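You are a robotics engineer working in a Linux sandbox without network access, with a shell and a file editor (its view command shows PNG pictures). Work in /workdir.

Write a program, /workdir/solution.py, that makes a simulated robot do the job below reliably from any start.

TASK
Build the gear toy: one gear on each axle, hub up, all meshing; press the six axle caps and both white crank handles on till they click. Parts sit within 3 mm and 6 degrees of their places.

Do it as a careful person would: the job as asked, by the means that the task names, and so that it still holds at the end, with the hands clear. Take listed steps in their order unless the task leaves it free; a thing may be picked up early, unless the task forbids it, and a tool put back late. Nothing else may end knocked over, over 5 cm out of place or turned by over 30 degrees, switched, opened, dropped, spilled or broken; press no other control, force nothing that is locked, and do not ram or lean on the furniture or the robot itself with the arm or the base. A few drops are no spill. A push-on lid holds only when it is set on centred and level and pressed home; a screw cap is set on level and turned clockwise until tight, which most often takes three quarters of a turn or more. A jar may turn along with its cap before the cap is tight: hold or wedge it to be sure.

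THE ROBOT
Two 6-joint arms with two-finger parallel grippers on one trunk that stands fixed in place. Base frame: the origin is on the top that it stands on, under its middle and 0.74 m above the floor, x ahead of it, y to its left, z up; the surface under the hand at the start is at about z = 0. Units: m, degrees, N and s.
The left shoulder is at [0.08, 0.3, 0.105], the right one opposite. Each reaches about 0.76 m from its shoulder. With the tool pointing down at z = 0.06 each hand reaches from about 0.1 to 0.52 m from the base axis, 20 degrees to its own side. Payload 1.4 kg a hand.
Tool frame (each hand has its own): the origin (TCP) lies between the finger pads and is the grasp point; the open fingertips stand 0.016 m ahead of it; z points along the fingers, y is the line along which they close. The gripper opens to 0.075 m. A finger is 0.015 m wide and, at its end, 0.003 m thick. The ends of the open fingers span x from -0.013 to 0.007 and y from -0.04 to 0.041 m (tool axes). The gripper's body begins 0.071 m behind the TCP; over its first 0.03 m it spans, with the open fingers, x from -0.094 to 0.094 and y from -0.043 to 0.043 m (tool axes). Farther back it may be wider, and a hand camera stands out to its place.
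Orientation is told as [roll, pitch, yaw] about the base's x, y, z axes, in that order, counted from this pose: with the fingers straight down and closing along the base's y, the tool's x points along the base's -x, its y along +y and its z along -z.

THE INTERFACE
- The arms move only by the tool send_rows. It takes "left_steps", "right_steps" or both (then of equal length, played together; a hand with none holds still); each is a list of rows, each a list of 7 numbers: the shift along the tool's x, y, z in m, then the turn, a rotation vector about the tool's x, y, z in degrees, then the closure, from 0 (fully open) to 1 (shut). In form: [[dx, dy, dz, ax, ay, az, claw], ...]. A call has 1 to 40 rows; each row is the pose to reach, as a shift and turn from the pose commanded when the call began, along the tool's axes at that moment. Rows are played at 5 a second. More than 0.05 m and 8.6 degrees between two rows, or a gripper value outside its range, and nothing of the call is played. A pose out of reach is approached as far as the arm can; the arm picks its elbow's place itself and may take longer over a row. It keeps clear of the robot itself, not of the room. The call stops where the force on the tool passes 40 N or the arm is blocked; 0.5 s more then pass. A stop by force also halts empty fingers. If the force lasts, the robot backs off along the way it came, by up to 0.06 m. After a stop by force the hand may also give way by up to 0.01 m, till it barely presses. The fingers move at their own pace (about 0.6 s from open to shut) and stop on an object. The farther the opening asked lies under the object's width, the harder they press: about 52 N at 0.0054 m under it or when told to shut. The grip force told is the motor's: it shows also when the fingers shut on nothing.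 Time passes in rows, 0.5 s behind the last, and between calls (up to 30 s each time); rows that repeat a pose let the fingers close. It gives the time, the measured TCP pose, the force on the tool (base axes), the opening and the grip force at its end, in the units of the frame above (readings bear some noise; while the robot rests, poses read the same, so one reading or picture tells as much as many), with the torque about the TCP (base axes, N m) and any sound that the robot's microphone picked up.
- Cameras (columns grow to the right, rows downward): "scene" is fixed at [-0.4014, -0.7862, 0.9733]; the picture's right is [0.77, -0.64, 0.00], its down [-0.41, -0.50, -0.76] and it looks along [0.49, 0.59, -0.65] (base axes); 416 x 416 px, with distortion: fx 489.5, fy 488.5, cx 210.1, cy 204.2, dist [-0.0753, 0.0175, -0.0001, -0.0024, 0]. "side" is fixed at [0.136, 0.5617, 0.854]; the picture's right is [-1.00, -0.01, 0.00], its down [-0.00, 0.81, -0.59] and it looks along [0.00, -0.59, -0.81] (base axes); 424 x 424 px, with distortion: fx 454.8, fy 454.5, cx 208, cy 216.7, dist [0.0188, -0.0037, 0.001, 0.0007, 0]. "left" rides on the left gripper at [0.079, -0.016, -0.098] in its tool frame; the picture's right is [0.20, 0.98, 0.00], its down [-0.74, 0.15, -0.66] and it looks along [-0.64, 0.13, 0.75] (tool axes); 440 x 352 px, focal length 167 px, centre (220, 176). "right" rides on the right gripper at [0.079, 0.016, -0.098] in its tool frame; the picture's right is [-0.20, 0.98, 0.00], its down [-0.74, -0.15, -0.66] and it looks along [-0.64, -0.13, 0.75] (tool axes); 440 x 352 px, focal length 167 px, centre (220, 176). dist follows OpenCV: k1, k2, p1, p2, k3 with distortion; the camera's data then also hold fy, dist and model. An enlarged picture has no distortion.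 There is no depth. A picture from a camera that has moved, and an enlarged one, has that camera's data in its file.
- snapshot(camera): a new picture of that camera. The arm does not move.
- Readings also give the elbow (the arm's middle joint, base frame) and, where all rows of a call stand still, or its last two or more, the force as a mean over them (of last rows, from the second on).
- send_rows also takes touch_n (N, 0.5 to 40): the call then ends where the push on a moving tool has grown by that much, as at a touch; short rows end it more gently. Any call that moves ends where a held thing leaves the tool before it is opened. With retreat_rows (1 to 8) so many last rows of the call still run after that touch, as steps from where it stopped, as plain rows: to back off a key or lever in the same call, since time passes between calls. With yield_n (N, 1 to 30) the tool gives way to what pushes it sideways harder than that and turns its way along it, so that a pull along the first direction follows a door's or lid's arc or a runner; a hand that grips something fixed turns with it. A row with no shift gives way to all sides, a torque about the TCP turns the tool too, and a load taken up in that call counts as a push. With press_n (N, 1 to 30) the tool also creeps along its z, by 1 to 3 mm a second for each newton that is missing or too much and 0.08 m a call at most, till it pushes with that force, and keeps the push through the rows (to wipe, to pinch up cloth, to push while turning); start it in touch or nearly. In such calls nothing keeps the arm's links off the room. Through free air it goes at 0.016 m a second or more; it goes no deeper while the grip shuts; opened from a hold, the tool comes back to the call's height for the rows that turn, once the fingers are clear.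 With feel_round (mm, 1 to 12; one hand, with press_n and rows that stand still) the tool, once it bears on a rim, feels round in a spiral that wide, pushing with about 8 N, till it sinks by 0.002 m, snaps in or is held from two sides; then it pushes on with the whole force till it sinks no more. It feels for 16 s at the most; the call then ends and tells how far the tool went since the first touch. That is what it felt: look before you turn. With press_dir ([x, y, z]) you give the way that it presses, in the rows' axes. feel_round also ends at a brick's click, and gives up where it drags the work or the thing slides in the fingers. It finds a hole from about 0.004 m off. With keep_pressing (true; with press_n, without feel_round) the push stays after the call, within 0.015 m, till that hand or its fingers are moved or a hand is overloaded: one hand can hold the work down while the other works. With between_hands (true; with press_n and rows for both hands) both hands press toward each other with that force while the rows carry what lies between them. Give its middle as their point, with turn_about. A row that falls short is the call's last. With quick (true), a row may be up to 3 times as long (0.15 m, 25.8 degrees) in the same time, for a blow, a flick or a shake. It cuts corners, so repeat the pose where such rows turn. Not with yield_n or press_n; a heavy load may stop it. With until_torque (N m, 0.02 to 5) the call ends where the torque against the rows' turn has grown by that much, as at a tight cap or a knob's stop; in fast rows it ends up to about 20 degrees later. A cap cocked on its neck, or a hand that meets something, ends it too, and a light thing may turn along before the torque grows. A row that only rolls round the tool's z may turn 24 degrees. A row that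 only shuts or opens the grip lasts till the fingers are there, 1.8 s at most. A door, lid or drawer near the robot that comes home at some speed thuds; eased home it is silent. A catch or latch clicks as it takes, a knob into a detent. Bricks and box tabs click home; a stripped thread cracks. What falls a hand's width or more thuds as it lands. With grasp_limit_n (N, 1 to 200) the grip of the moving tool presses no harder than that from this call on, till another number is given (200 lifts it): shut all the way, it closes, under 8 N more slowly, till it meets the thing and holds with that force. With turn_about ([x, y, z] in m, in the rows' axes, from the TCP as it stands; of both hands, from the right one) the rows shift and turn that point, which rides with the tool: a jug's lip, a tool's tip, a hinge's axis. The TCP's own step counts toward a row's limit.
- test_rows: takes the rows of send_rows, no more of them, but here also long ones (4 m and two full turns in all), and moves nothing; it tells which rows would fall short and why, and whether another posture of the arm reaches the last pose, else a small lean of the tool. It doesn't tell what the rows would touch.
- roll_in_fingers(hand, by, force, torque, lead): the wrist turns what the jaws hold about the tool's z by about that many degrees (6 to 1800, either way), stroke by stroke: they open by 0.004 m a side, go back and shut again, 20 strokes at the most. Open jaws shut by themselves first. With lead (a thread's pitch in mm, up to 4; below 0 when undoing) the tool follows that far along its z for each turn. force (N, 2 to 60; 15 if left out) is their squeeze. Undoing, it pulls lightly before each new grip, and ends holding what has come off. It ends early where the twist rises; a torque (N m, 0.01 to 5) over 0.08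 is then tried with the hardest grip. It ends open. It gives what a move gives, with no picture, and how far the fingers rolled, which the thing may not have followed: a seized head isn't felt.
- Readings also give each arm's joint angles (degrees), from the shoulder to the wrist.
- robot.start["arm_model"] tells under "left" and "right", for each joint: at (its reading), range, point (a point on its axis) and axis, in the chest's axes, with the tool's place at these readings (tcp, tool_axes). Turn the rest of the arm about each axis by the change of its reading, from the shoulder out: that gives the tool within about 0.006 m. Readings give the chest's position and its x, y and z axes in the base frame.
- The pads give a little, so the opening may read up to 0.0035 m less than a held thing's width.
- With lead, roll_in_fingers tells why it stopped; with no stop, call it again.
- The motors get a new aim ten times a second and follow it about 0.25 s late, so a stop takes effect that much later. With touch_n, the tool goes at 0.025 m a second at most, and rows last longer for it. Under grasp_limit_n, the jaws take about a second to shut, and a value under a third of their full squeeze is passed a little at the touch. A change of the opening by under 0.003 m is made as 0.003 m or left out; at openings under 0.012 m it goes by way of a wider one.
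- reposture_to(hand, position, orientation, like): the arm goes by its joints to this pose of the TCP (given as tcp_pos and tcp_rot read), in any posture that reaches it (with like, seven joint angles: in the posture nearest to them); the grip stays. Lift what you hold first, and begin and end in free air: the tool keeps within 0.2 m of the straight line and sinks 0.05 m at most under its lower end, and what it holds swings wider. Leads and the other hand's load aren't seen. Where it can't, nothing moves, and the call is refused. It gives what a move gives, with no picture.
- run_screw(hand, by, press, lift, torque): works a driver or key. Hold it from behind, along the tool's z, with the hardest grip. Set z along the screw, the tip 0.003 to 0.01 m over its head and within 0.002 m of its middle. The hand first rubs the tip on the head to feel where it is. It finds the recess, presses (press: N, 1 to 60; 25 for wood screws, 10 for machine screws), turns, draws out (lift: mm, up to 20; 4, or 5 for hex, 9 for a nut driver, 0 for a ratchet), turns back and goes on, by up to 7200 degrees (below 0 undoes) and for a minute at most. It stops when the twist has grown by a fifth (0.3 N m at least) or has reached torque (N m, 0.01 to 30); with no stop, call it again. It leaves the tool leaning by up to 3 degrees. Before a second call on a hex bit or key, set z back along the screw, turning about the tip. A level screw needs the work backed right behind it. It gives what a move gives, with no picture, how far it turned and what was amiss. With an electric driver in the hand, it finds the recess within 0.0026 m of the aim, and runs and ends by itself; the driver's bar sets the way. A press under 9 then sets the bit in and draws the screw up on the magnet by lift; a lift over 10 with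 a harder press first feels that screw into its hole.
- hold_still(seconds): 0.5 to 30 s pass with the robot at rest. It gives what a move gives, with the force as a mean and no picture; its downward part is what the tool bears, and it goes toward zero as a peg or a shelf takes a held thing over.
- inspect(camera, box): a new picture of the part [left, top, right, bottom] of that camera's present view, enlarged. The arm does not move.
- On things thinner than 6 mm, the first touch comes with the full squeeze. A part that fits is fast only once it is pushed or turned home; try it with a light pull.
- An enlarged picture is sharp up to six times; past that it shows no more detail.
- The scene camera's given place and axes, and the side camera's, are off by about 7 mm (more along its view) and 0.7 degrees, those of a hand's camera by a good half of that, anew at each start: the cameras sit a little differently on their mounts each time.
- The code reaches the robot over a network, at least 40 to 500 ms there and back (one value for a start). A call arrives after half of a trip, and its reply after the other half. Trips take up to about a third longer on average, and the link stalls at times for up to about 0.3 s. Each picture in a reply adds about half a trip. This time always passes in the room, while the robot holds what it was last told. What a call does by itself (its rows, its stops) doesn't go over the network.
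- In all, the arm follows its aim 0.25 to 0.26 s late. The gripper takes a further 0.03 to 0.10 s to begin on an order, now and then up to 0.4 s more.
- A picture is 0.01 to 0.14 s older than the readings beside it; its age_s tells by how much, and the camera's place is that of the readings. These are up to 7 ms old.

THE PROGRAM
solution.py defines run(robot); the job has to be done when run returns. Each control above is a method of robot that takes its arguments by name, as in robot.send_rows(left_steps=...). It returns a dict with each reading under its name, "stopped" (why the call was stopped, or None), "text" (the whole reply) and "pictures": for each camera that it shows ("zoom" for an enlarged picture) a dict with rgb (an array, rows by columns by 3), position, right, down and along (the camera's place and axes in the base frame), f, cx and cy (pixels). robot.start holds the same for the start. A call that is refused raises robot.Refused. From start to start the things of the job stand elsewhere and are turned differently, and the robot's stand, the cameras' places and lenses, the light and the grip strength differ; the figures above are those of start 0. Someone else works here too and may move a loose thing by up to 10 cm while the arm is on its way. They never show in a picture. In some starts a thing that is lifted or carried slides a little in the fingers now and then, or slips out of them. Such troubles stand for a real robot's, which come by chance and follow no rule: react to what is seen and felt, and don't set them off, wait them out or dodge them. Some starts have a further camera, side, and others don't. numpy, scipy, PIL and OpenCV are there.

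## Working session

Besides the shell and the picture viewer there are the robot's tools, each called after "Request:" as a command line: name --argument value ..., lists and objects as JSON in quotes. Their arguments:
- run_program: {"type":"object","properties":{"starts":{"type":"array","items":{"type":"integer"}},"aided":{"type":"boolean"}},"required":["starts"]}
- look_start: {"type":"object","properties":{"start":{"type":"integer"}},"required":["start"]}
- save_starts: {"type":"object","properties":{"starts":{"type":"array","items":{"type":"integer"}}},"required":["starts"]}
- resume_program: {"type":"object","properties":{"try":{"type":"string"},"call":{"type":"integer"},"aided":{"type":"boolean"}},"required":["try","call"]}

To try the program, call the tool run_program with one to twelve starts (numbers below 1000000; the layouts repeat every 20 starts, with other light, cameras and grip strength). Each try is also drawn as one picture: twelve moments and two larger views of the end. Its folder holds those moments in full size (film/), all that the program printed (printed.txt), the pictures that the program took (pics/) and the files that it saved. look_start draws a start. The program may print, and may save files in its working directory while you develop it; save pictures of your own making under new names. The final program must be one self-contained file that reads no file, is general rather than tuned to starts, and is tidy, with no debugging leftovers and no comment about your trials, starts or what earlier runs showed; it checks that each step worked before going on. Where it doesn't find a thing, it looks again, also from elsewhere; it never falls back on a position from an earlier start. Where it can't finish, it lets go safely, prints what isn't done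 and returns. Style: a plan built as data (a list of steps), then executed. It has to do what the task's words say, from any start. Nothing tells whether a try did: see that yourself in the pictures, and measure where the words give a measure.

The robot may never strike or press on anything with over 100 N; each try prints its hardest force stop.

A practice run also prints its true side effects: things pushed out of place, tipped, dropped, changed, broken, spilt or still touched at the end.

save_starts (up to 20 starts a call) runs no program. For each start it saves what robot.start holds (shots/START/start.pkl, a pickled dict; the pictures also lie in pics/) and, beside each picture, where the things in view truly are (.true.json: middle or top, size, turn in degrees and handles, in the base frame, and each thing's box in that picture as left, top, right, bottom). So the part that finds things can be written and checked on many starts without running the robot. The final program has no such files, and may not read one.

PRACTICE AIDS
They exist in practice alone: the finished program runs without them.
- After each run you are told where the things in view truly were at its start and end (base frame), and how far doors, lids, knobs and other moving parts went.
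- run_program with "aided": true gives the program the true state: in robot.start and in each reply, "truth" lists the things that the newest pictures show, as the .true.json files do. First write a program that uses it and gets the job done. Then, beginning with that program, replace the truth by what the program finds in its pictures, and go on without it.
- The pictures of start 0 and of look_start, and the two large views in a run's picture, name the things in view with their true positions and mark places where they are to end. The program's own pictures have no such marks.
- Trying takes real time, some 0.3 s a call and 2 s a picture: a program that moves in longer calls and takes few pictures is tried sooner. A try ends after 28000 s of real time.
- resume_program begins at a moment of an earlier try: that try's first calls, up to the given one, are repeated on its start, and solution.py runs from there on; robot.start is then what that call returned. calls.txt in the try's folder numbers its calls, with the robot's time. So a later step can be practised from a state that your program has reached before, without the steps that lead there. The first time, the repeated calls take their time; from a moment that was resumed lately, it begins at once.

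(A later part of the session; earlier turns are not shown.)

View /workdir/view/scene_4.png

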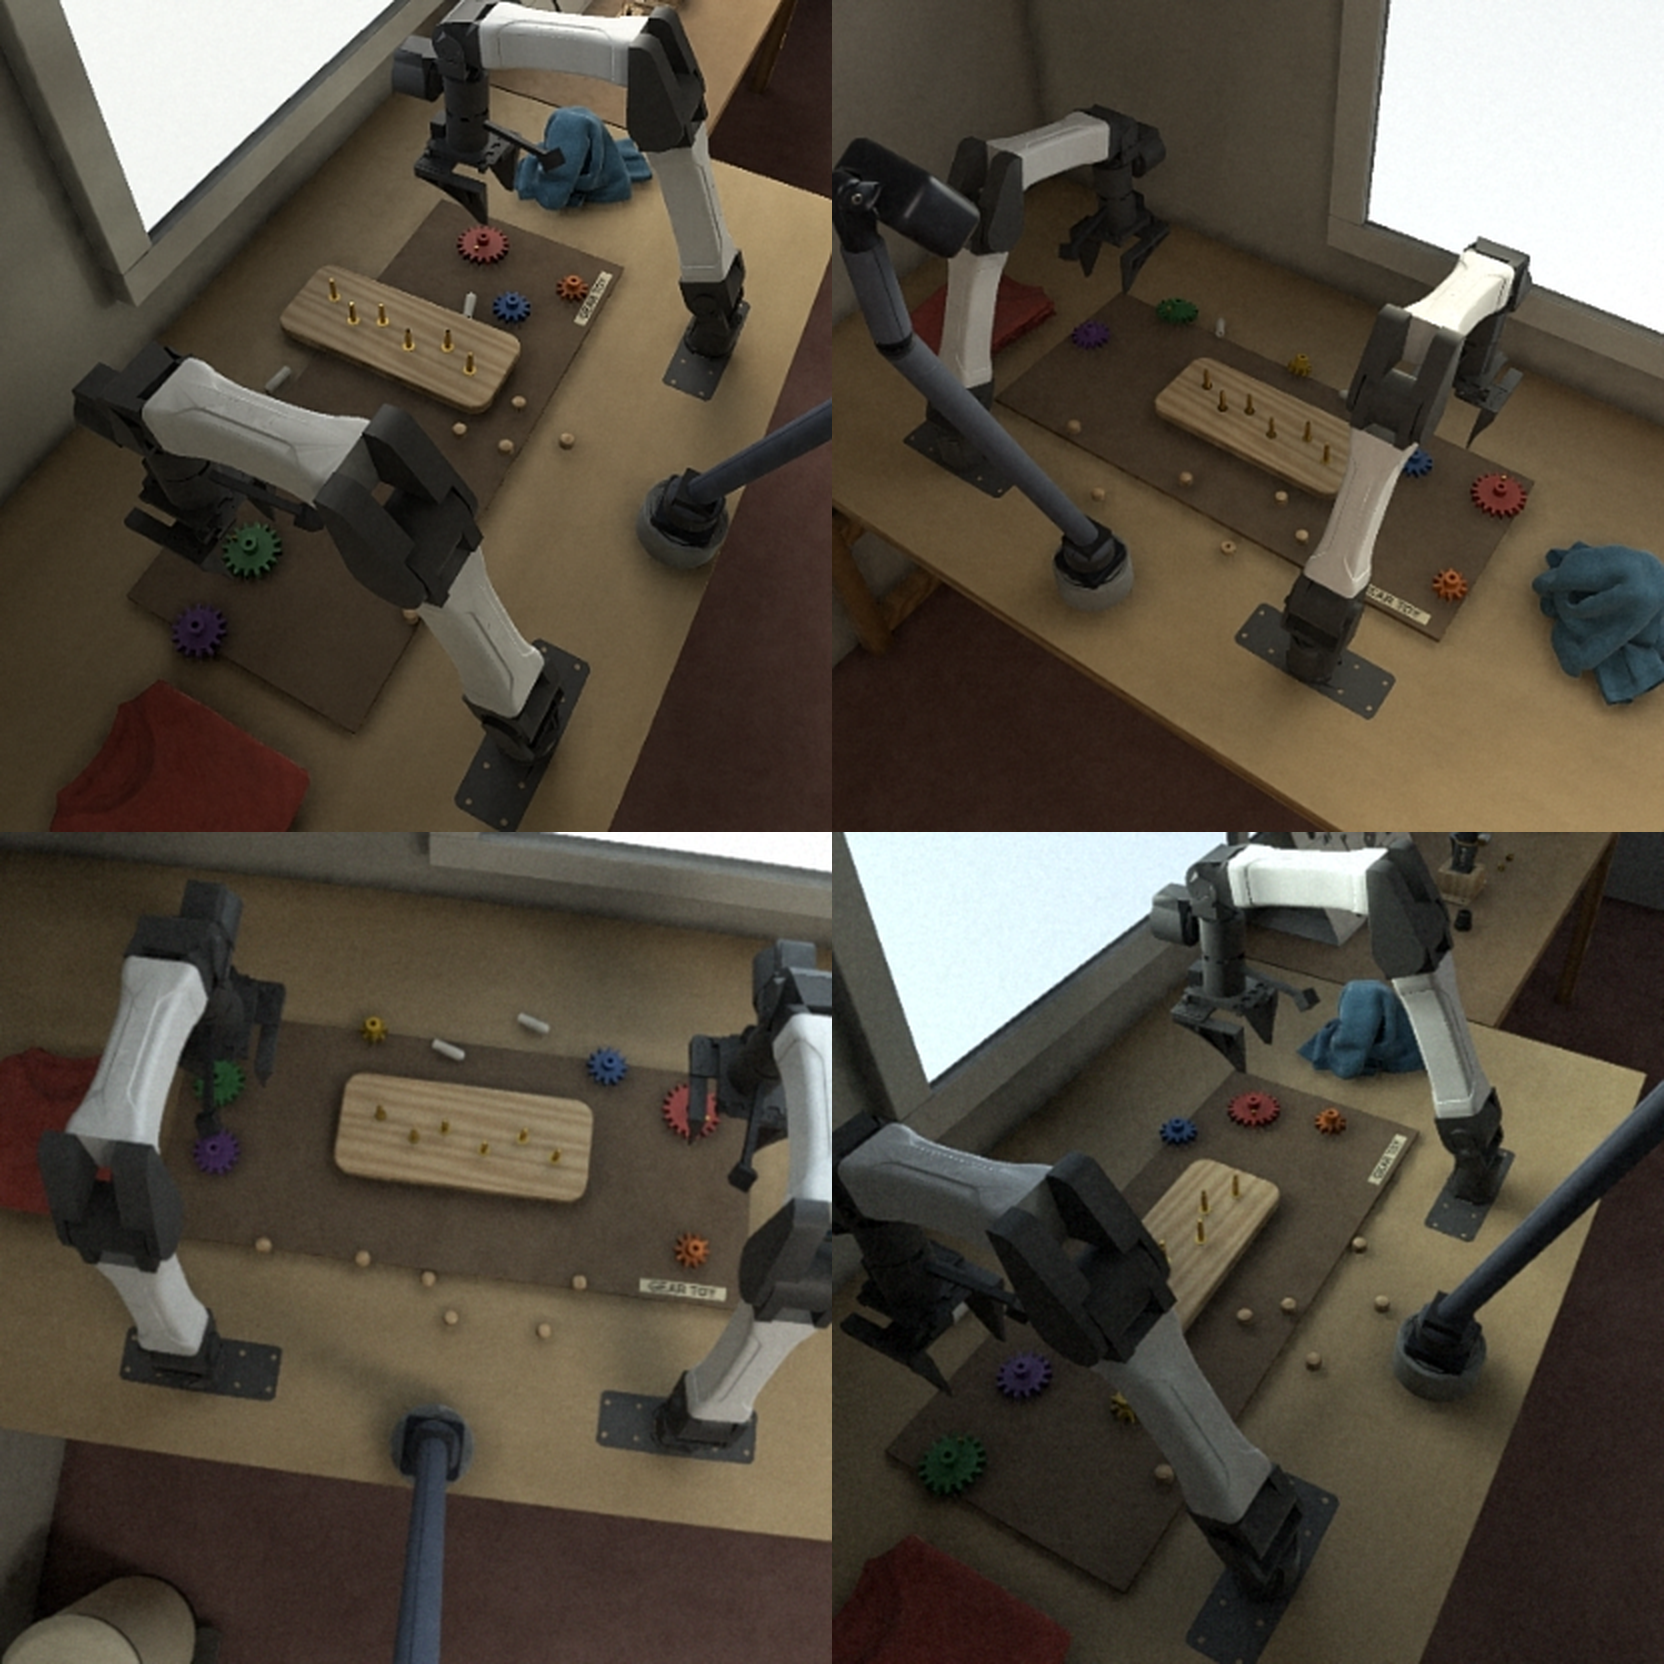

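View /workdir/view/scene_12.png

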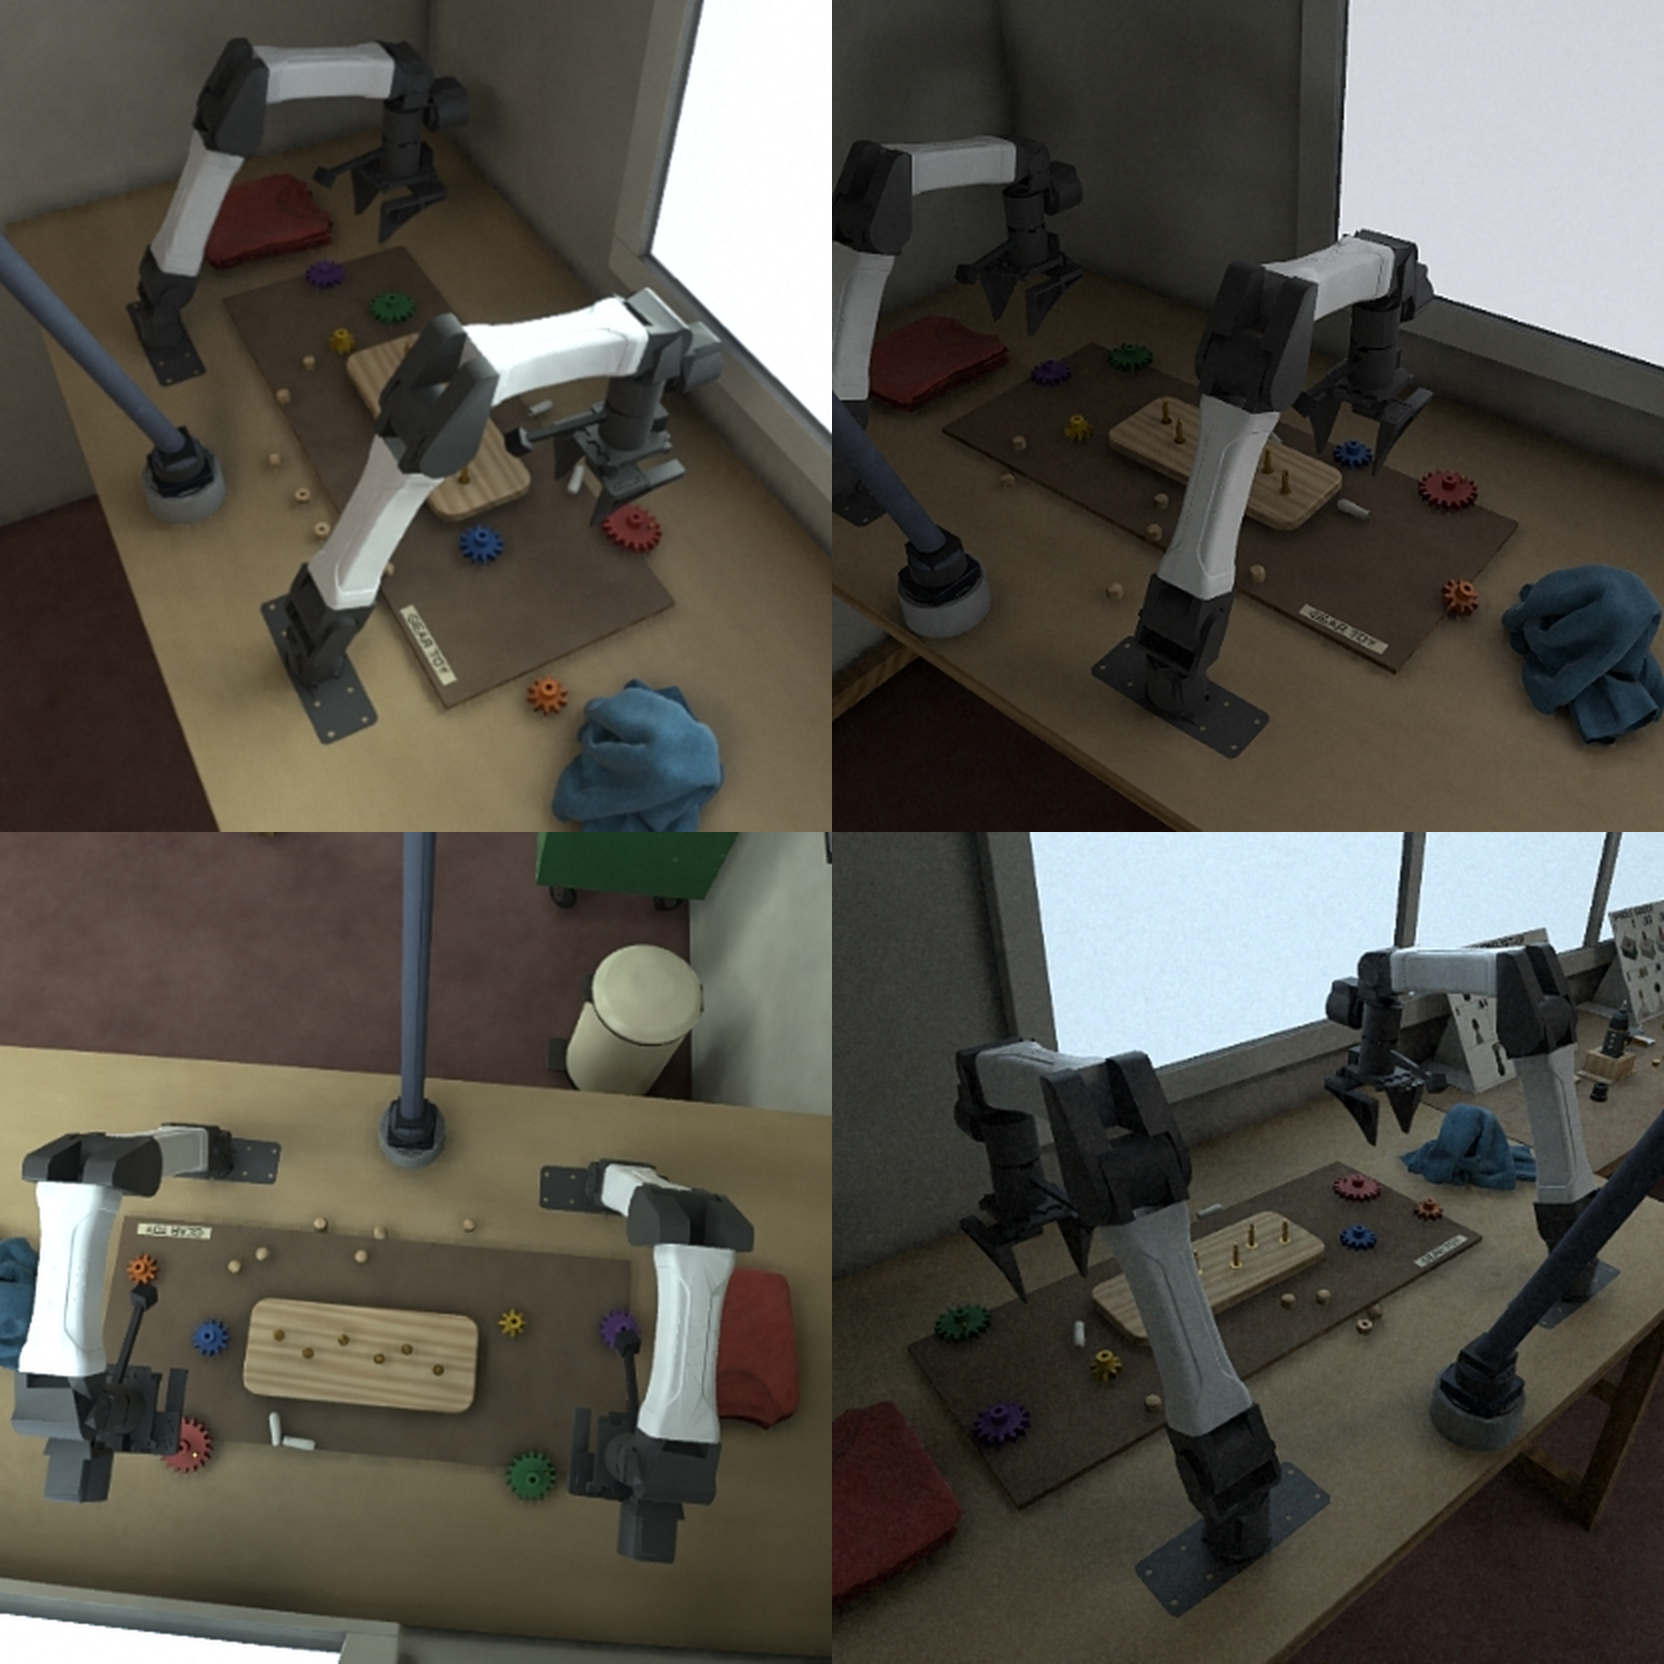

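```bash
cd /workdir; ls runs runs/*; python3 -c "
from PIL import Image
W=Image.new('RGB',(1664,832))
for i,c in enumerate(['scene','side']):
    W.paste(Image.open(f'runs/002_start4/pics/000_{c}.png').convert('RGB').resize((832,832),Image.LANCZOS),(832*i,0))
W.save('view/a.png')
W=Image.new('RGB',(1760,1408))
for i,(s,c) in enumerate([(0,'left'),(0,'right'),(4,'left'),(15,'left')]):
    W.paste(Image.open(f'shots/{s}/pics/000_{c}.png').convert('RGB').resize((880,704),Image.LANCZOS),(880*(i%2),704*(i//2)))
W.save('view/b.png')
"
```

```text
runs:
002_start4

runs/002_start4:
pics
```

View /workdir/view/a.png

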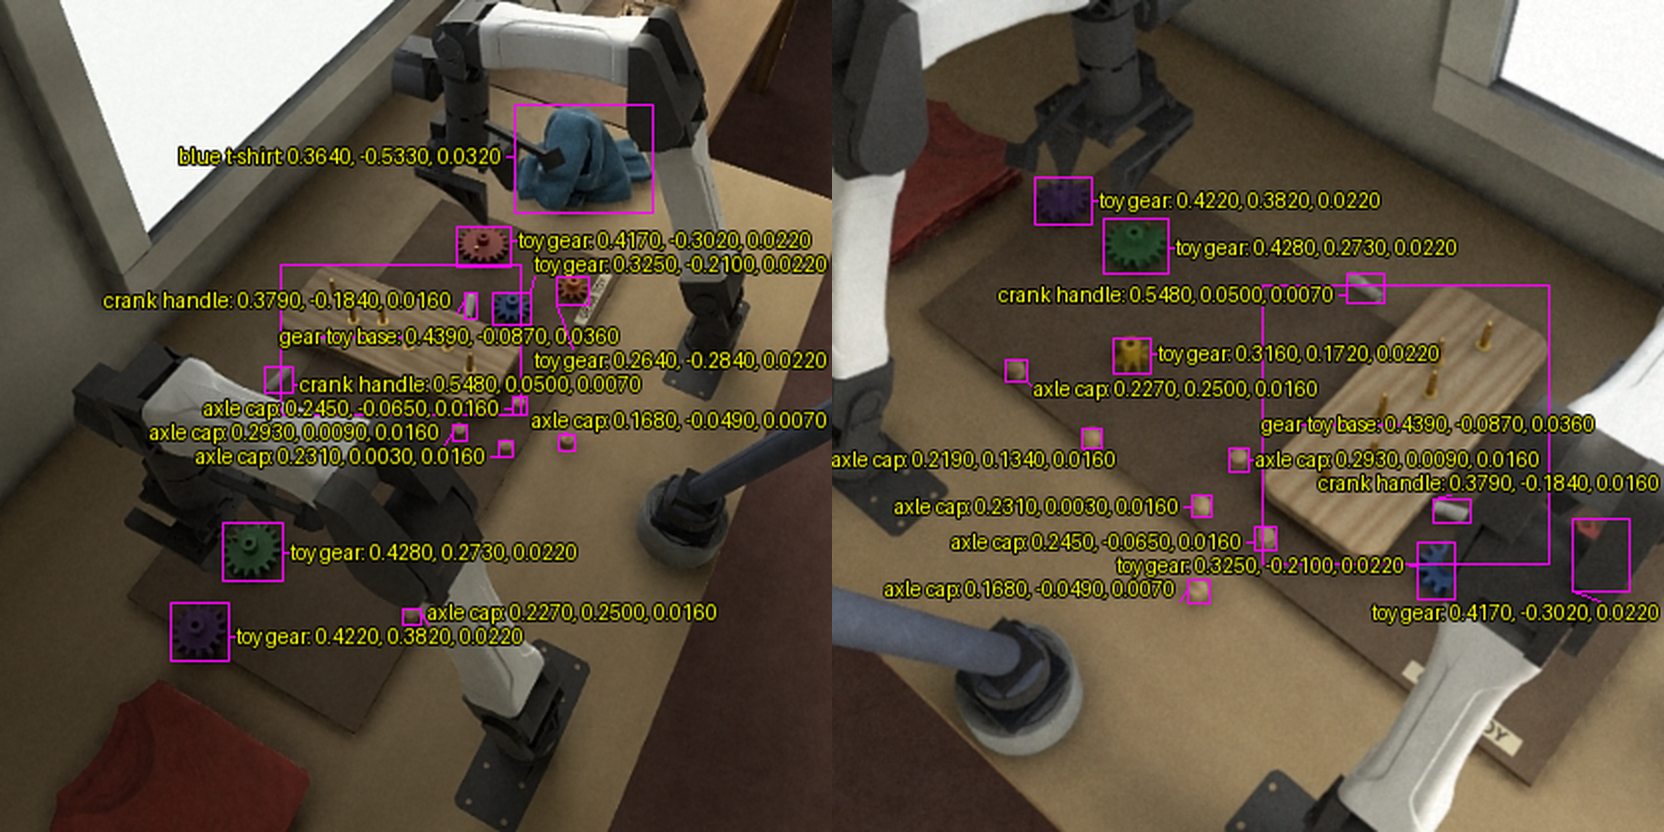

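View /workdir/view/b.png

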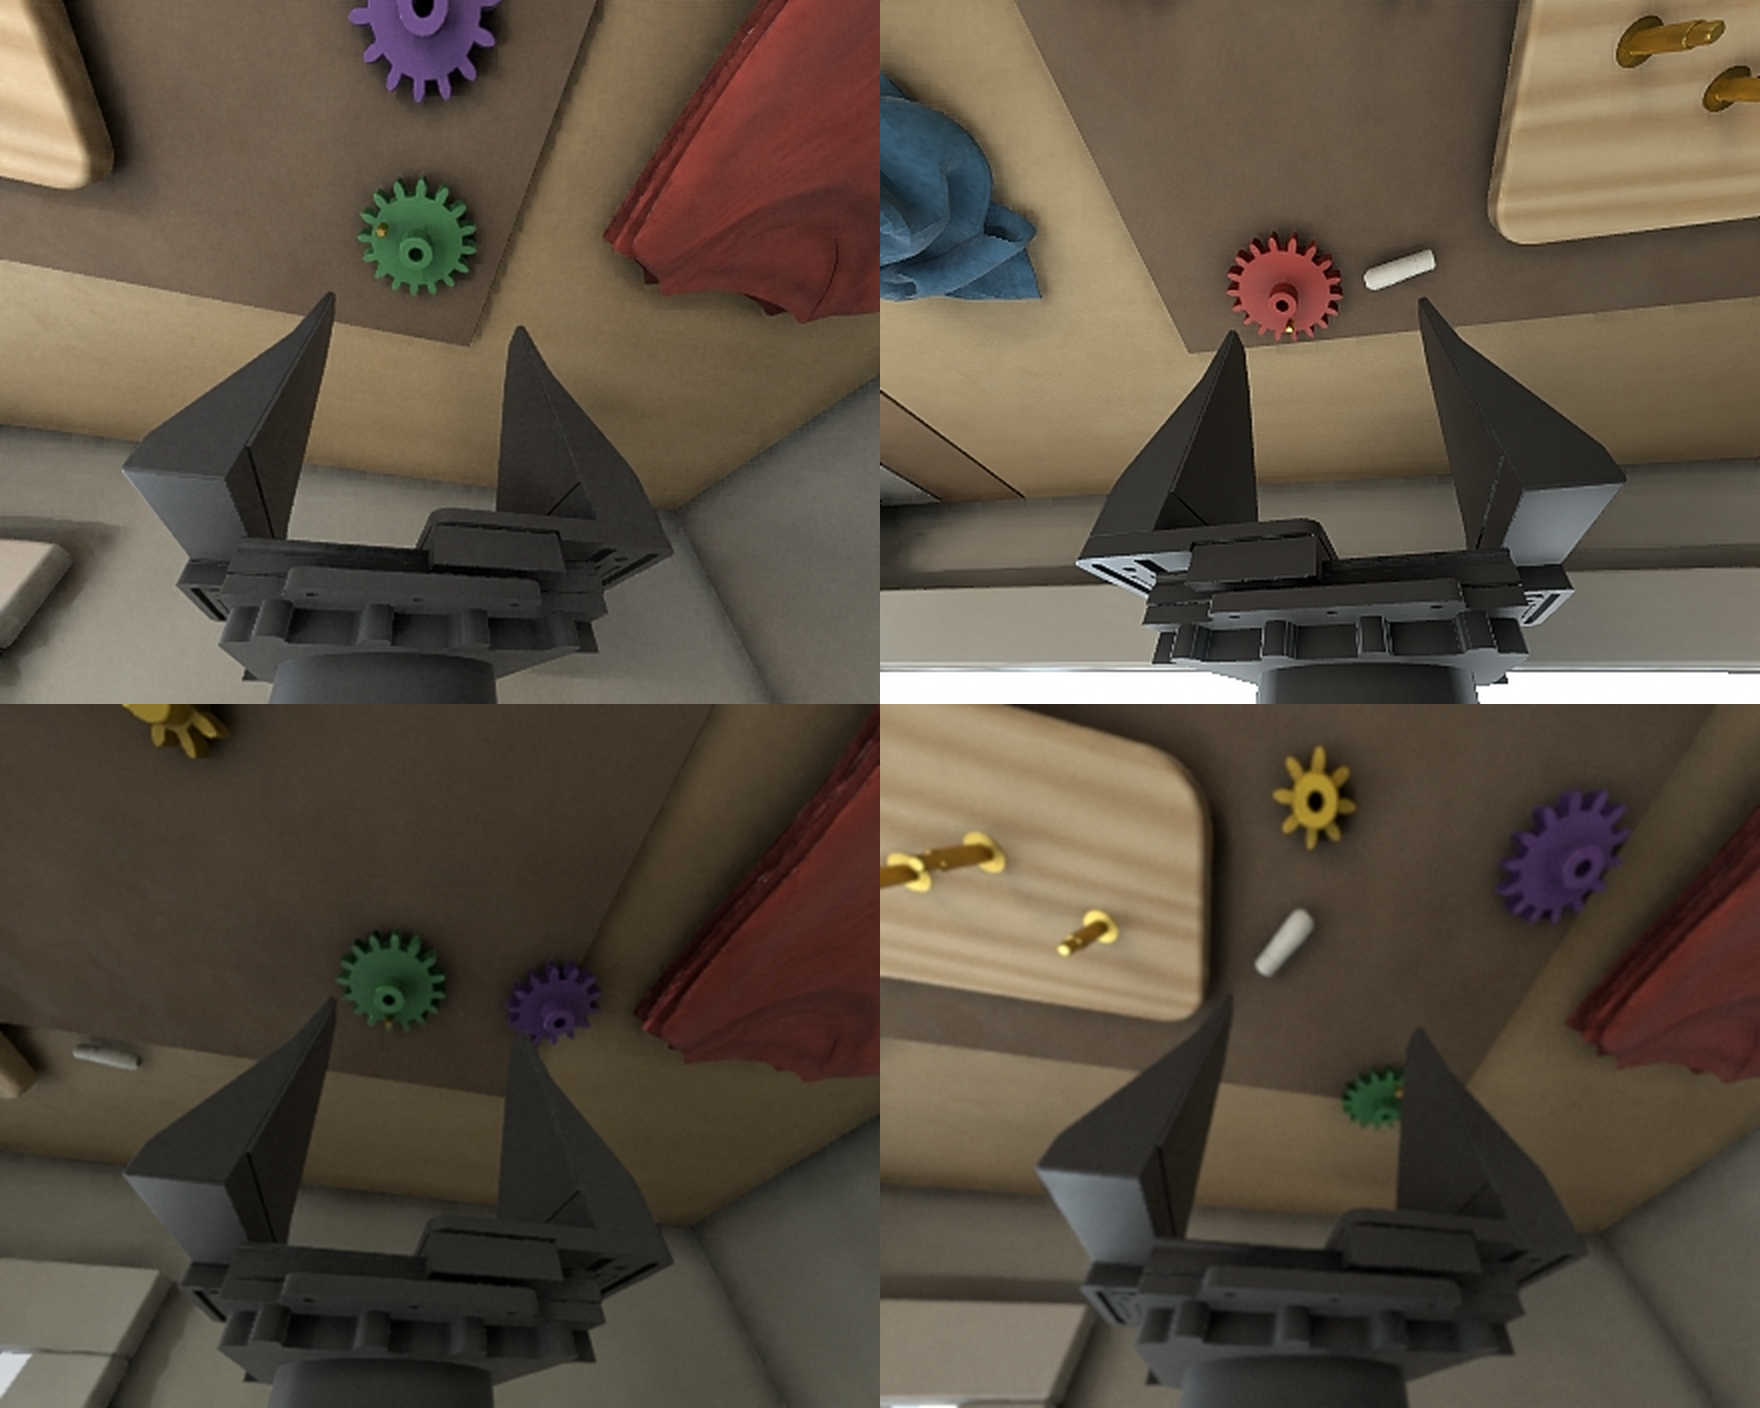

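```bash
cd /workdir; mkdir -p dev; cat > solution.py <<'EOF'
import numpy as np, time, pickle, os, sys
from scipy.spatial.transform import Rotation as Rot
R0=np.diag([-1.,1,-1])
def rpy2R(r): return Rot.from_euler('xyz',r,degrees=True).as_matrix()@R0
LOG=[]
def run(robot):
    print(os.getcwd(), os.listdir('.'), sys.version, os.cpu_count())
    print([a for a in dir(robot) if not a.startswith('_')])
    st=robot.start
    cmd={h:[np.array(st[h+'_tcp_pos']),rpy2R(st[h+'_tcp_rot'])] for h in ('left','right')}
    def call(name,**k):
        t=time.time(); r=getattr(robot,name)(**k); LOG.append((name,k,r))
        print(name,'real %.2f'%(time.time()-t),'t',r.get('time'),list(r.get('pictures',{}).keys()),r.get('stopped'))
        return r
    def move(h,p,R,claw=0,**k):
        p0,Ra=cmd[h]; d=Ra.T@(np.array(p)-p0); rv=Rot.from_matrix(Ra.T@R).as_rotvec(degrees=True)
        n=int(max(np.linalg.norm(d)/0.03,np.linalg.norm(rv)/7))+2
        rows=[list(d*i/n)+list(rv*i/n)+[claw] for i in range(1,n+1)]
        r=call('send_rows',**{h+'_steps':rows},**k); cmd[h]=[np.array(p),R]
        print('  cmd',np.round(p,4),'read',r[h+'_tcp_pos'],r[h+'_tcp_rot'],r[h+'_wrist_force'],r[h+'_joint angles'])
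        return r
    r=call('inspect',camera='right',box=[165,105,285,185]); print(r['text']); print({k:v for k,v in r['pictures']['zoom'].items() if k!='rgb'}, r['pictures']['zoom']['rgb'].shape); print(r.keys())
    r=call('inspect',camera='right',box=[330,0,440,88]); print(r['pictures']['zoom']['rgb'].shape)
    r=call('inspect',camera='right',box=[0,0,440,352]); print(r['pictures']['zoom']['rgb'].shape)
    r=call('inspect',camera='scene',box=[100,130,400,340]); print(r['pictures']['zoom']['rgb'].shape)
    r=move('right',[0.42,-0.29,0.06],rpy2R([0,0,0])); print(r['text']); print(r.keys())
    r=call('inspect',camera='right',box=[150,90,300,210])
    r=move('right',[0.42,-0.29,0.14],rpy2R([0,0,0]))
    r=move('right',[0.33,-0.05,0.14],rpy2R([0,0,0]))
    r=call('inspect',camera='right',box=[0,0,440,220])
    r=move('right',[0.30,-0.05,0.10],rpy2R([0,0,0]))
    r=call('inspect',camera='right',box=[150,60,300,180])
    r=move('right',[0.15,0.0,0.10],rpy2R([0,0,70]))
    r=move('right',[0.14,0.01,0.05],rpy2R([0,0,70]))
    r=call('inspect',camera='right',box=[150,60,300,180])
    r=call('snapshot',camera='right'); print(r['text'])
    r=call('hold_still',seconds=0.5); print(r['text'])
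    r=call('test_rows',right_steps=[[0,0,-0.3,0,0,0,0],[0,0,-0.9,0,0,0,0]]); print(r['text'], r.keys())
    pickle.dump(LOG,open('log.pkl','wb'))
EOF
```

```text
(no output)
```

Request:
run_program --starts '[0]' --aided true

```text
start 0: the program ran to its end; ended at 12 s after 17 calls; force stops 0; side effects: none; picture: runs/003_start0/film.png
truly, at the start (base frame, m): gear toy base middle [0.34, -0.04, 0.037], turned -90.0 degrees; toy gear middle [0.425, -0.328, 0.022], turned 0.0 degrees; toy gear middle [0.275, 0.17, 0.022], turned -40.0 degrees; toy gear middle [0.266, -0.251, 0.022], turned -24.0 degrees; toy gear middle [0.397, 0.285, 0.022], turned -106.0 degrees; toy gear middle [0.255, -0.361, 0.022], turned 138.0 degrees; toy gear middle [0.3, 0.27, 0.022], turned 160.0 degrees; axle cap middle [0.212, 0.226, 0.016], turned 139.0 degrees; axle cap middle [0.152, 0.049, 0.007], turned -131.0 degrees; axle cap middle [0.093, 0.009, 0.007], turned 107.0 degrees; axle cap middle [0.113, -0.109, 0.007], turned 41.0 degrees; axle cap middle [0.043, -0.152, 0.007], turned 62.0 degrees; axle cap middle [0.132, 0.013, 0.007], turned 53.0 degrees; crank handle middle [0.541, -0.192, 0.007], turned 155.0 degrees; crank handle middle [0.42, -0.252, 0.016], turned 103.0 degrees; folded red t-shirt middle [0.28, 0.485, 0.031], turned -89.0 degrees
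truly, at the end (base frame, m): gear toy base middle [0.34, -0.04, 0.037], turned -90.0 degrees; toy gear middle [0.425, -0.328, 0.022], turned 0.0 degrees; toy gear middle [0.275, 0.17, 0.022], turned -40.0 degrees; toy gear middle [0.266, -0.251, 0.022], turned -24.0 degrees; toy gear middle [0.397, 0.285, 0.022], turned -106.0 degrees; toy gear middle [0.255, -0.361, 0.022], turned 138.0 degrees; toy gear middle [0.3, 0.27, 0.022], turned 160.0 degrees; axle cap middle [0.212, 0.226, 0.016], turned 139.0 degrees; axle cap middle [0.152, 0.049, 0.007], turned -131.0 degrees; axle cap middle [0.093, 0.009, 0.007], turned 107.0 degrees; axle cap middle [0.113, -0.109, 0.007], turned 41.0 degrees; axle cap middle [0.043, -0.152, 0.007], turned 62.0 degrees; axle cap middle [0.132, 0.013, 0.007], turned 53.0 degrees; crank handle middle [0.541, -0.192, 0.007], turned 155.0 degrees; crank handle middle [0.42, -0.252, 0.016], turned 103.0 degrees; kit board middle [0.32, -0.04, 0.005], turned -90.0 degrees
 'left_wrist_force', 'left_wrist_torque', 'left_finger_gap', 'left_grasp_force', 'left_joint angles', 'left_elbow', 'right_tcp_pos', 'right_tcp_rot', 'right_wrist_force', 'right_wrist_torque', 'right_finger_gap', 'right_grasp_force', 'right_joint angles', 'right_elbow', "right joints allow a turn about the tool's z of", 'chest position', 'chest axes', 'truth', 'pictures'])
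inspect real 0.53 t None ['zoom'] None
send_rows real 1.20 t 3.1 [] None
  cmd [ 0.42 -0.29  0.14] read [0.418, -0.289, 0.1413] [0.3, -0.3, 0.2] [-5.9, -0.9, -2.5] [1.5, 30.4, 0.0, 62.1, 87.2, 89.7, 1.2]
send_rows real 2.40 t 5.7 [] None
  cmd [ 0.33 -0.05  0.14] read [0.3274, -0.0484, 0.1419] [0.7, 0.1, 0.3] [-3.1, -2.3, -2.6] [38.7, 29.9, 0.0, 62.9, 86.9, 89.4, 38.4]
inspect real 0.92 t None ['zoom'] None
send_rows real 0.96 t 6.9 [] None
  cmd [ 0.3  -0.05  0.1 ] read [0.2995, -0.0478, 0.0972] [0.0, 1.0, 0.3] [4.0, 2.4, 2.2] [41.4, 24.7, 0.0, 80.9, 75.1, 89.4, 41.1]
inspect real 0.52 t None ['zoom'] None
send_rows real 2.39 t 9.9 [] None
  cmd [0.15 0.   0.1 ] read [0.1507, -0.0001, 0.0961] [0.2, 0.7, 69.2] [-0.2, -2.4, -1.0] [72.6, 19.6, 0.0, 88.3, 72.8, 89.8, 3.4]
send_rows real 1.07 t 11.1 [] None
  cmd [0.14 0.01 0.05] read [0.1409, 0.0115, 0.0543] [0.3, -0.7, 70.1] [0.4, 0.8, 0.5] [74.7, 21.5, 0.0, 95.0, 62.8, 89.8, 4.6]
inspect real 0.88 t None ['zoom'] None
snapshot real 0.48 t None ['right'] None
taken
hold_still real 0.89 t 12.3 [] None
time: 12.3
left_tcp_pos: [0.3962, 0.2947, 0.1132]
left_tcp_rot: [-0.4, 1.1, 0.1]
left_wrist_force: [0.5, -0.2, 0.4]
left_mean force: [-0.16, 0.25, 0.22]
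left_wrist_torque: [0.0, -0.02, -0.03]
left_finger_gap: 0.075
left_grasp_force: 0.1
left_joint angles: [0.6, 25.3, 0.0, 76.5, 79.3, 89.6, 0.7]
left_elbow: [0.1929, 0.299, 0.3439]
right_tcp_pos: [0.1408, 0.0114, 0.0543]
right_tcp_rot: [0.3, -0.7, 70.1]
right_wrist_force: [-0.2, 0.4, 0.4]
right_mean force: [0.07, 0.09, 0.82]
right_wrist_torque: [0.0, 0.02, 0.01]
right_finger_gap: 0.075
right_grasp_force: 0.1
right_joint angles: [74.7, 21.5, 0.0, 95.0, 62.8, 89.8, 4.6]
right_elbow: [0.091, -0.1871, 0.3511]
chest position: [0.0001, -0.0001, 0.1049]
chest axes: [[1.0, 0.0, 0.0], [0.0, 1.0, 0.0], [0.0, 0.0, 1.0]]
test_rows real 0.36 t None [] None
right hand would fall short: row 1, 2 (row 1: joint 4 at its end (1 is at the shoulder); short by 0.188 m and 0.0 degrees; no clear posture reaches the last pose from here) dict_keys(['stopped', 'text', 'right hand would fall short', 'truth', 'pictures'])
```

```bash
cd /workdir; ls runs/*/ runs/*/pics
```

```text
runs/002_start4/:
pics

runs/002_start4/pics:
000_left.json
000_left.png
000_right.json
000_right.png
000_scene.json
000_scene.png
000_side.json
000_side.png

runs/003_start0/:
calls.txt
film
film.png
log.pkl
pics
printed.txt
solution.py

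runs/003_start0/pics:
000_left.json
000_left.png
000_right.json
000_right.png
000_scene.json
000_scene.png
000_side.json
000_side.png
001_zoom.json
001_zoom.png
002_zoom.json
002_zoom.png
003_zoom.json
003_zoom.png
004_zoom.json
004_zoom.png
006_zoom.json
006_zoom.png
010_zoom.json
010_zoom.png
012_zoom.json
012_zoom.png
016_zoom.json
016_zoom.png
017_right.json
017_right.png
```

```bash
cd /workdir/runs/003_start0; head -c 4500 printed.txt; echo; cat calls.txt | cut -c1-200; python3 -c "
from PIL import Image
import glob
for f in sorted(glob.glob('pics/*zoom.png')): print(f, Image.open(f).size, open(f[:-3]+'json').read())
W=Image.new('RGB',(1800,1400))
x=y=0
for f in ['001','002','006','012','016','010']:
    im=Image.open(f'pics/{f}_zoom.png'); im=im.resize((int(im.width*1.35),int(im.height*1.35)),Image.LANCZOS)
    W.paste(im,(x,y)); x+=600
    if x>=1800: x=0;y+=600
W.crop((0,0,1800,1200)).save('/workdir/view/a.png')
"
```

```text
/workdir/runs/003_start0 ['.link', 'solution.py', 'printed.txt', 'pics'] 3.13.15 (main, Aug  5 2026, 12:25:43) [GCC 15.3.0] 2
['Refused', 'start']
inspect real 0.67 t None ['zoom'] None
3.67 times; it has an f, cx and cy of its own
{'position': array([ 0.3227, -0.2789,  0.2203]), 'right': array([0.2087, 0.978 , 0.0023]), 'down': array([ 0.7575, -0.1631,  0.6322]), 'along': array([ 0.6186, -0.1302, -0.7748]), 'f': 611.8, 'cx': 201.7, 'cy': 289.7, 'age_s': 0.024} (352, 440, 3)
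dict_keys(['stopped', 'text', '3.67 times; it has an f, cx and cy of its own', 'truth', 'pictures'])
inspect real 0.43 t None ['zoom'] None
(352, 440, 3)
inspect real 0.45 t None ['zoom'] None
(352, 440, 3)
inspect real 0.60 t None ['zoom'] None
(416, 416, 3)
send_rows real 1.16 t 1.7 [] None
  cmd [ 0.42 -0.29  0.06] read [0.4208, -0.2893, 0.0659] [0.3, -0.6, 0.2] [-1.5, 0.9, 0.4] [1.4, 30.0, 0.0, 79.9, 69.5, 89.7, 1.2]
time: 1.7
left_tcp_pos: [0.3962, 0.2946, 0.1132]
left_tcp_rot: [-0.4, 1.1, 0.1]
left_wrist_force: [0.1, 0.5, 0.6]
left_wrist_torque: [0.01, 0.02, 0.03]
left_finger_gap: 0.075
left_grasp_force: 0.1
left_joint angles: [0.6, 25.3, 0.0, 76.5, 79.3, 89.6, 0.7]
left_elbow: [0.1929, 0.299, 0.3439]
right_tcp_pos: [0.4208, -0.2893, 0.0659]
right_tcp_rot: [0.3, -0.6, 0.2]
right_wrist_force: [-1.5, 0.9, 0.4]
right_wrist_torque: [0.04, 0.0, 0.02]
right_finger_gap: 0.075
right_grasp_force: 0.2
right_joint angles: [1.4, 30.0, 0.0, 79.9, 69.5, 89.7, 1.2]
right_elbow: [0.2119, -0.2961, 0.3338]
right joints allow a turn about the tool's z of: [120.0, -120.0]
chest position: [0.0001, -0.0001, 0.1049]
chest axes: [[1.0, 0.0, 0.0], [0.0, 1.0, 0.0], [0.0, 0.0, 1.0]]
dict_keys(['stopped', 'text', 'time', 'left_tcp_pos', 'left_tcp_rot', 'left_wrist_force', 'left_wrist_torque', 'left_finger_gap', 'left_grasp_force', 'left_joint angles', 'left_elbow', 'right_tcp_pos', 'right_tcp_rot', 'right_wrist_force', 'right_wrist_torque', 'right_finger_gap', 'right_grasp_force', 'right_joint angles', 'right_elbow', "right joints allow a turn about the tool's z of", 'chest position', 'chest axes', 'truth', 'pictures'])
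inspect real 0.53 t None ['zoom'] None
send_rows real 1.20 t 3.1 [] None
  cmd [ 0.42 -0.29  0.14] read [0.418, -0.289, 0.1413] [0.3, -0.3, 0.2] [-5.9, -0.9, -2.5] [1.5, 30.4, 0.0, 62.1, 87.2, 89.7, 1.2]
send_rows real 2.40 t 5.7 [] None
  cmd [ 0.33 -0.05  0.14] read [0.3274, -0.0484, 0.1419] [0.7, 0.1, 0.3] [-3.1, -2.3, -2.6] [38.7, 29.9, 0.0, 62.9, 86.9, 89.4, 38.4]
inspect real 0.92 t None ['zoom'] None
send_rows real 0.96 t 6.9 [] None
  cmd [ 0.3  -0.05  0.1 ] read [0.2995, -0.0478, 0.0972] [0.0, 1.0, 0.3] [4.0, 2.4, 2.2] [41.4, 24.7, 0.0, 80.9, 75.1, 89.4, 41.1]
inspect real 0.52 t None ['zoom'] None
send_rows real 2.39 t 9.9 [] None
  cmd [0.15 0.   0.1 ] read [0.1507, -0.0001, 0.0961] [0.2, 0.7, 69.2] [-0.2, -2.4, -1.0] [72.6, 19.6, 0.0, 88.3, 72.8, 89.8, 3.4]
send_rows real 1.07 t 11.1 [] None
  cmd [0.14 0.01 0.05] read [0.1409, 0.0115, 0.0543] [0.3, -0.7, 70.1] [0.4, 0.8, 0.5] [74.7, 21.5, 0.0, 95.0, 62.8, 89.8, 4.6]
inspect real 0.88 t None ['zoom'] None
snapshot real 0.48 t None ['right'] None
taken
hold_still real 0.89 t 12.3 [] None
time: 12.3
left_tcp_pos: [0.3962, 0.2947, 0.1132]
left_tcp_rot: [-0.4, 1.1, 0.1]
left_wrist_force: [0.5, -0.2, 0.4]
left_mean force: [-0.16, 0.25, 0.22]
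left_wrist_torque: [0.0, -0.02, -0.03]
left_finger_gap: 0.075
left_grasp_force: 0.1
left_joint angles: [0.6, 25.3, 0.0, 76.5, 79.3, 89.6, 0.7]
left_elbow: [0.1929, 0.299, 0.3439]
right_tcp_pos: [0.1408, 0.0114, 0.0543]
right_tcp_rot: [0.3, -0.7, 70.1]
right_wrist_force: [-0.2, 0.4, 0.4]
right_mean force: [0.07, 0.09, 0.82]
right_wrist_torque: [0.0, 0.02, 0.01]
right_finger_gap: 0.075
right_grasp_force: 0.1
right_joint angles: [74.7, 21.5, 0.0, 95.0, 62.8, 89.8, 4.6]
right_elbow: [0.091, -0.1871, 0.3511]
chest position: [0.0001, -0.0001, 0.1049]
chest axes: [[1.0, 0.0, 0.0], [0.0, 1.0, 0.0], [0.0, 0.0, 1.0]]
test_rows real 0.36 t None [] None
right hand would fall short: row 1, 2 (row 1: joint 4 at its end (1 is at the shoulder); short by 0.188 m and 0.0 degrees; no clear posture reaches the last pose from here) dict_keys(['stopped', 'text', 'right hand would fall short', 'truth', 'pictures'])

1 0.1 s inspect
2 0.1 s inspect
3 0.2 s inspect
4 0.3 s inspect
5 1.7 s send_rows
6 1.7 s inspect
7 3.1 s send_rows
8 5.7 s send_rows
9 5.7 s inspect
10 6.9 s send_rows
11 6.9 s inspect
12 9.9 s send_rows
13 11.1 s send_rows
14 11.1 s inspect
15 11.2 s snapshot
16 12.3 s hold_still
17 12.3 s test_rows
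pics/001_zoom.png (440, 352) {"position": [0.3227, -0.2789, 0.2203], "right": [0.2087, 0.978, 0.0023], "down": [0.7575, -0.1631, 0.6322], "along": [0.6186, -0.1302, -0.7748], "f": 611.8, "cx": 201.7, "cy": 289.7, "age_s": 0.024}
pics/002_zoom.png (440, 352) {"position": [0.3227, -0.2789, 0.2202], "right": [0.2085, 0.978, 0.0024], "down": [0.7575, -0.163, 0.6322], "along": [0.6187, -0.13, -0.7748], "f": 667.4, "cx": -440.0, "cy": 704.0, "age_s": 0.037}
pics/003_zoom.png (440, 352) {"position": [0.3227, -0.2789, 0.2202], "right": [0.2085, 0.978, 0.0024], "down": [0.7574, -0.163, 0.6322], "along": [0.6187, -0.13, -0.7748], "f": 166.9, "cx": 220.0, "cy": 176.0, "age_s": 0.026}
pics/004_zoom.png (416, 416) {"position": [-0.4014, -0.7862, 0.9733], "right": [0.7704, -0.6375, 0.0], "down": [-0.4132, -0.4994, -0.7615], "along": [0.4854, 0.5867, -0.6482], "f": 668.2, "cx": 151.3, "cy": 164.7, "age_s": 0.049}
pics/006_zoom.png (440, 352) {"position": [0.3418, -0.2737, 0.1638], "right": [0.1987, 0.9801, 0.0084], "down": [0.7336, -0.1544, 0.6619], "along": [0.65, -0.1253, -0.7496], "f": 489.4, "cx": 205.3, "cy": 252.3, "age_s": 0.04}
pics/010_zoom.png (440, 352) {"position": [0.2495, -0.0332, 0.2408], "right": [0.1962, 0.9805, 0.013], "down": [0.7407, -0.1569, 0.6532], "along": [0.6425, -0.1185, -0.7571], "f": 166.9, "cx": 220.0, "cy": 176.0, "age_s": 0.051}
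pics/012_zoom.png (440, 352) {"position": [0.2227, -0.0318, 0.1972], "right": [0.1975, 0.9803, -0.0029], "down": [0.7509, -0.1494, 0.6433], "along": [0.6303, -0.1292, -0.7655], "f": 489.4, "cx": 205.3, "cy": 340.3, "age_s": 0.033}
pics/016_zoom.png (440, 352) {"position": [0.0998, -0.0579, 0.152], "right": [-0.852, 0.5234, 0.008], "down": [0.3952, 0.6333, 0.6655], "along": [0.3432, 0.5702, -0.7464], "f": 489.4, "cx": 205.3, "cy": 340.3, "age_s": 0.049}
```

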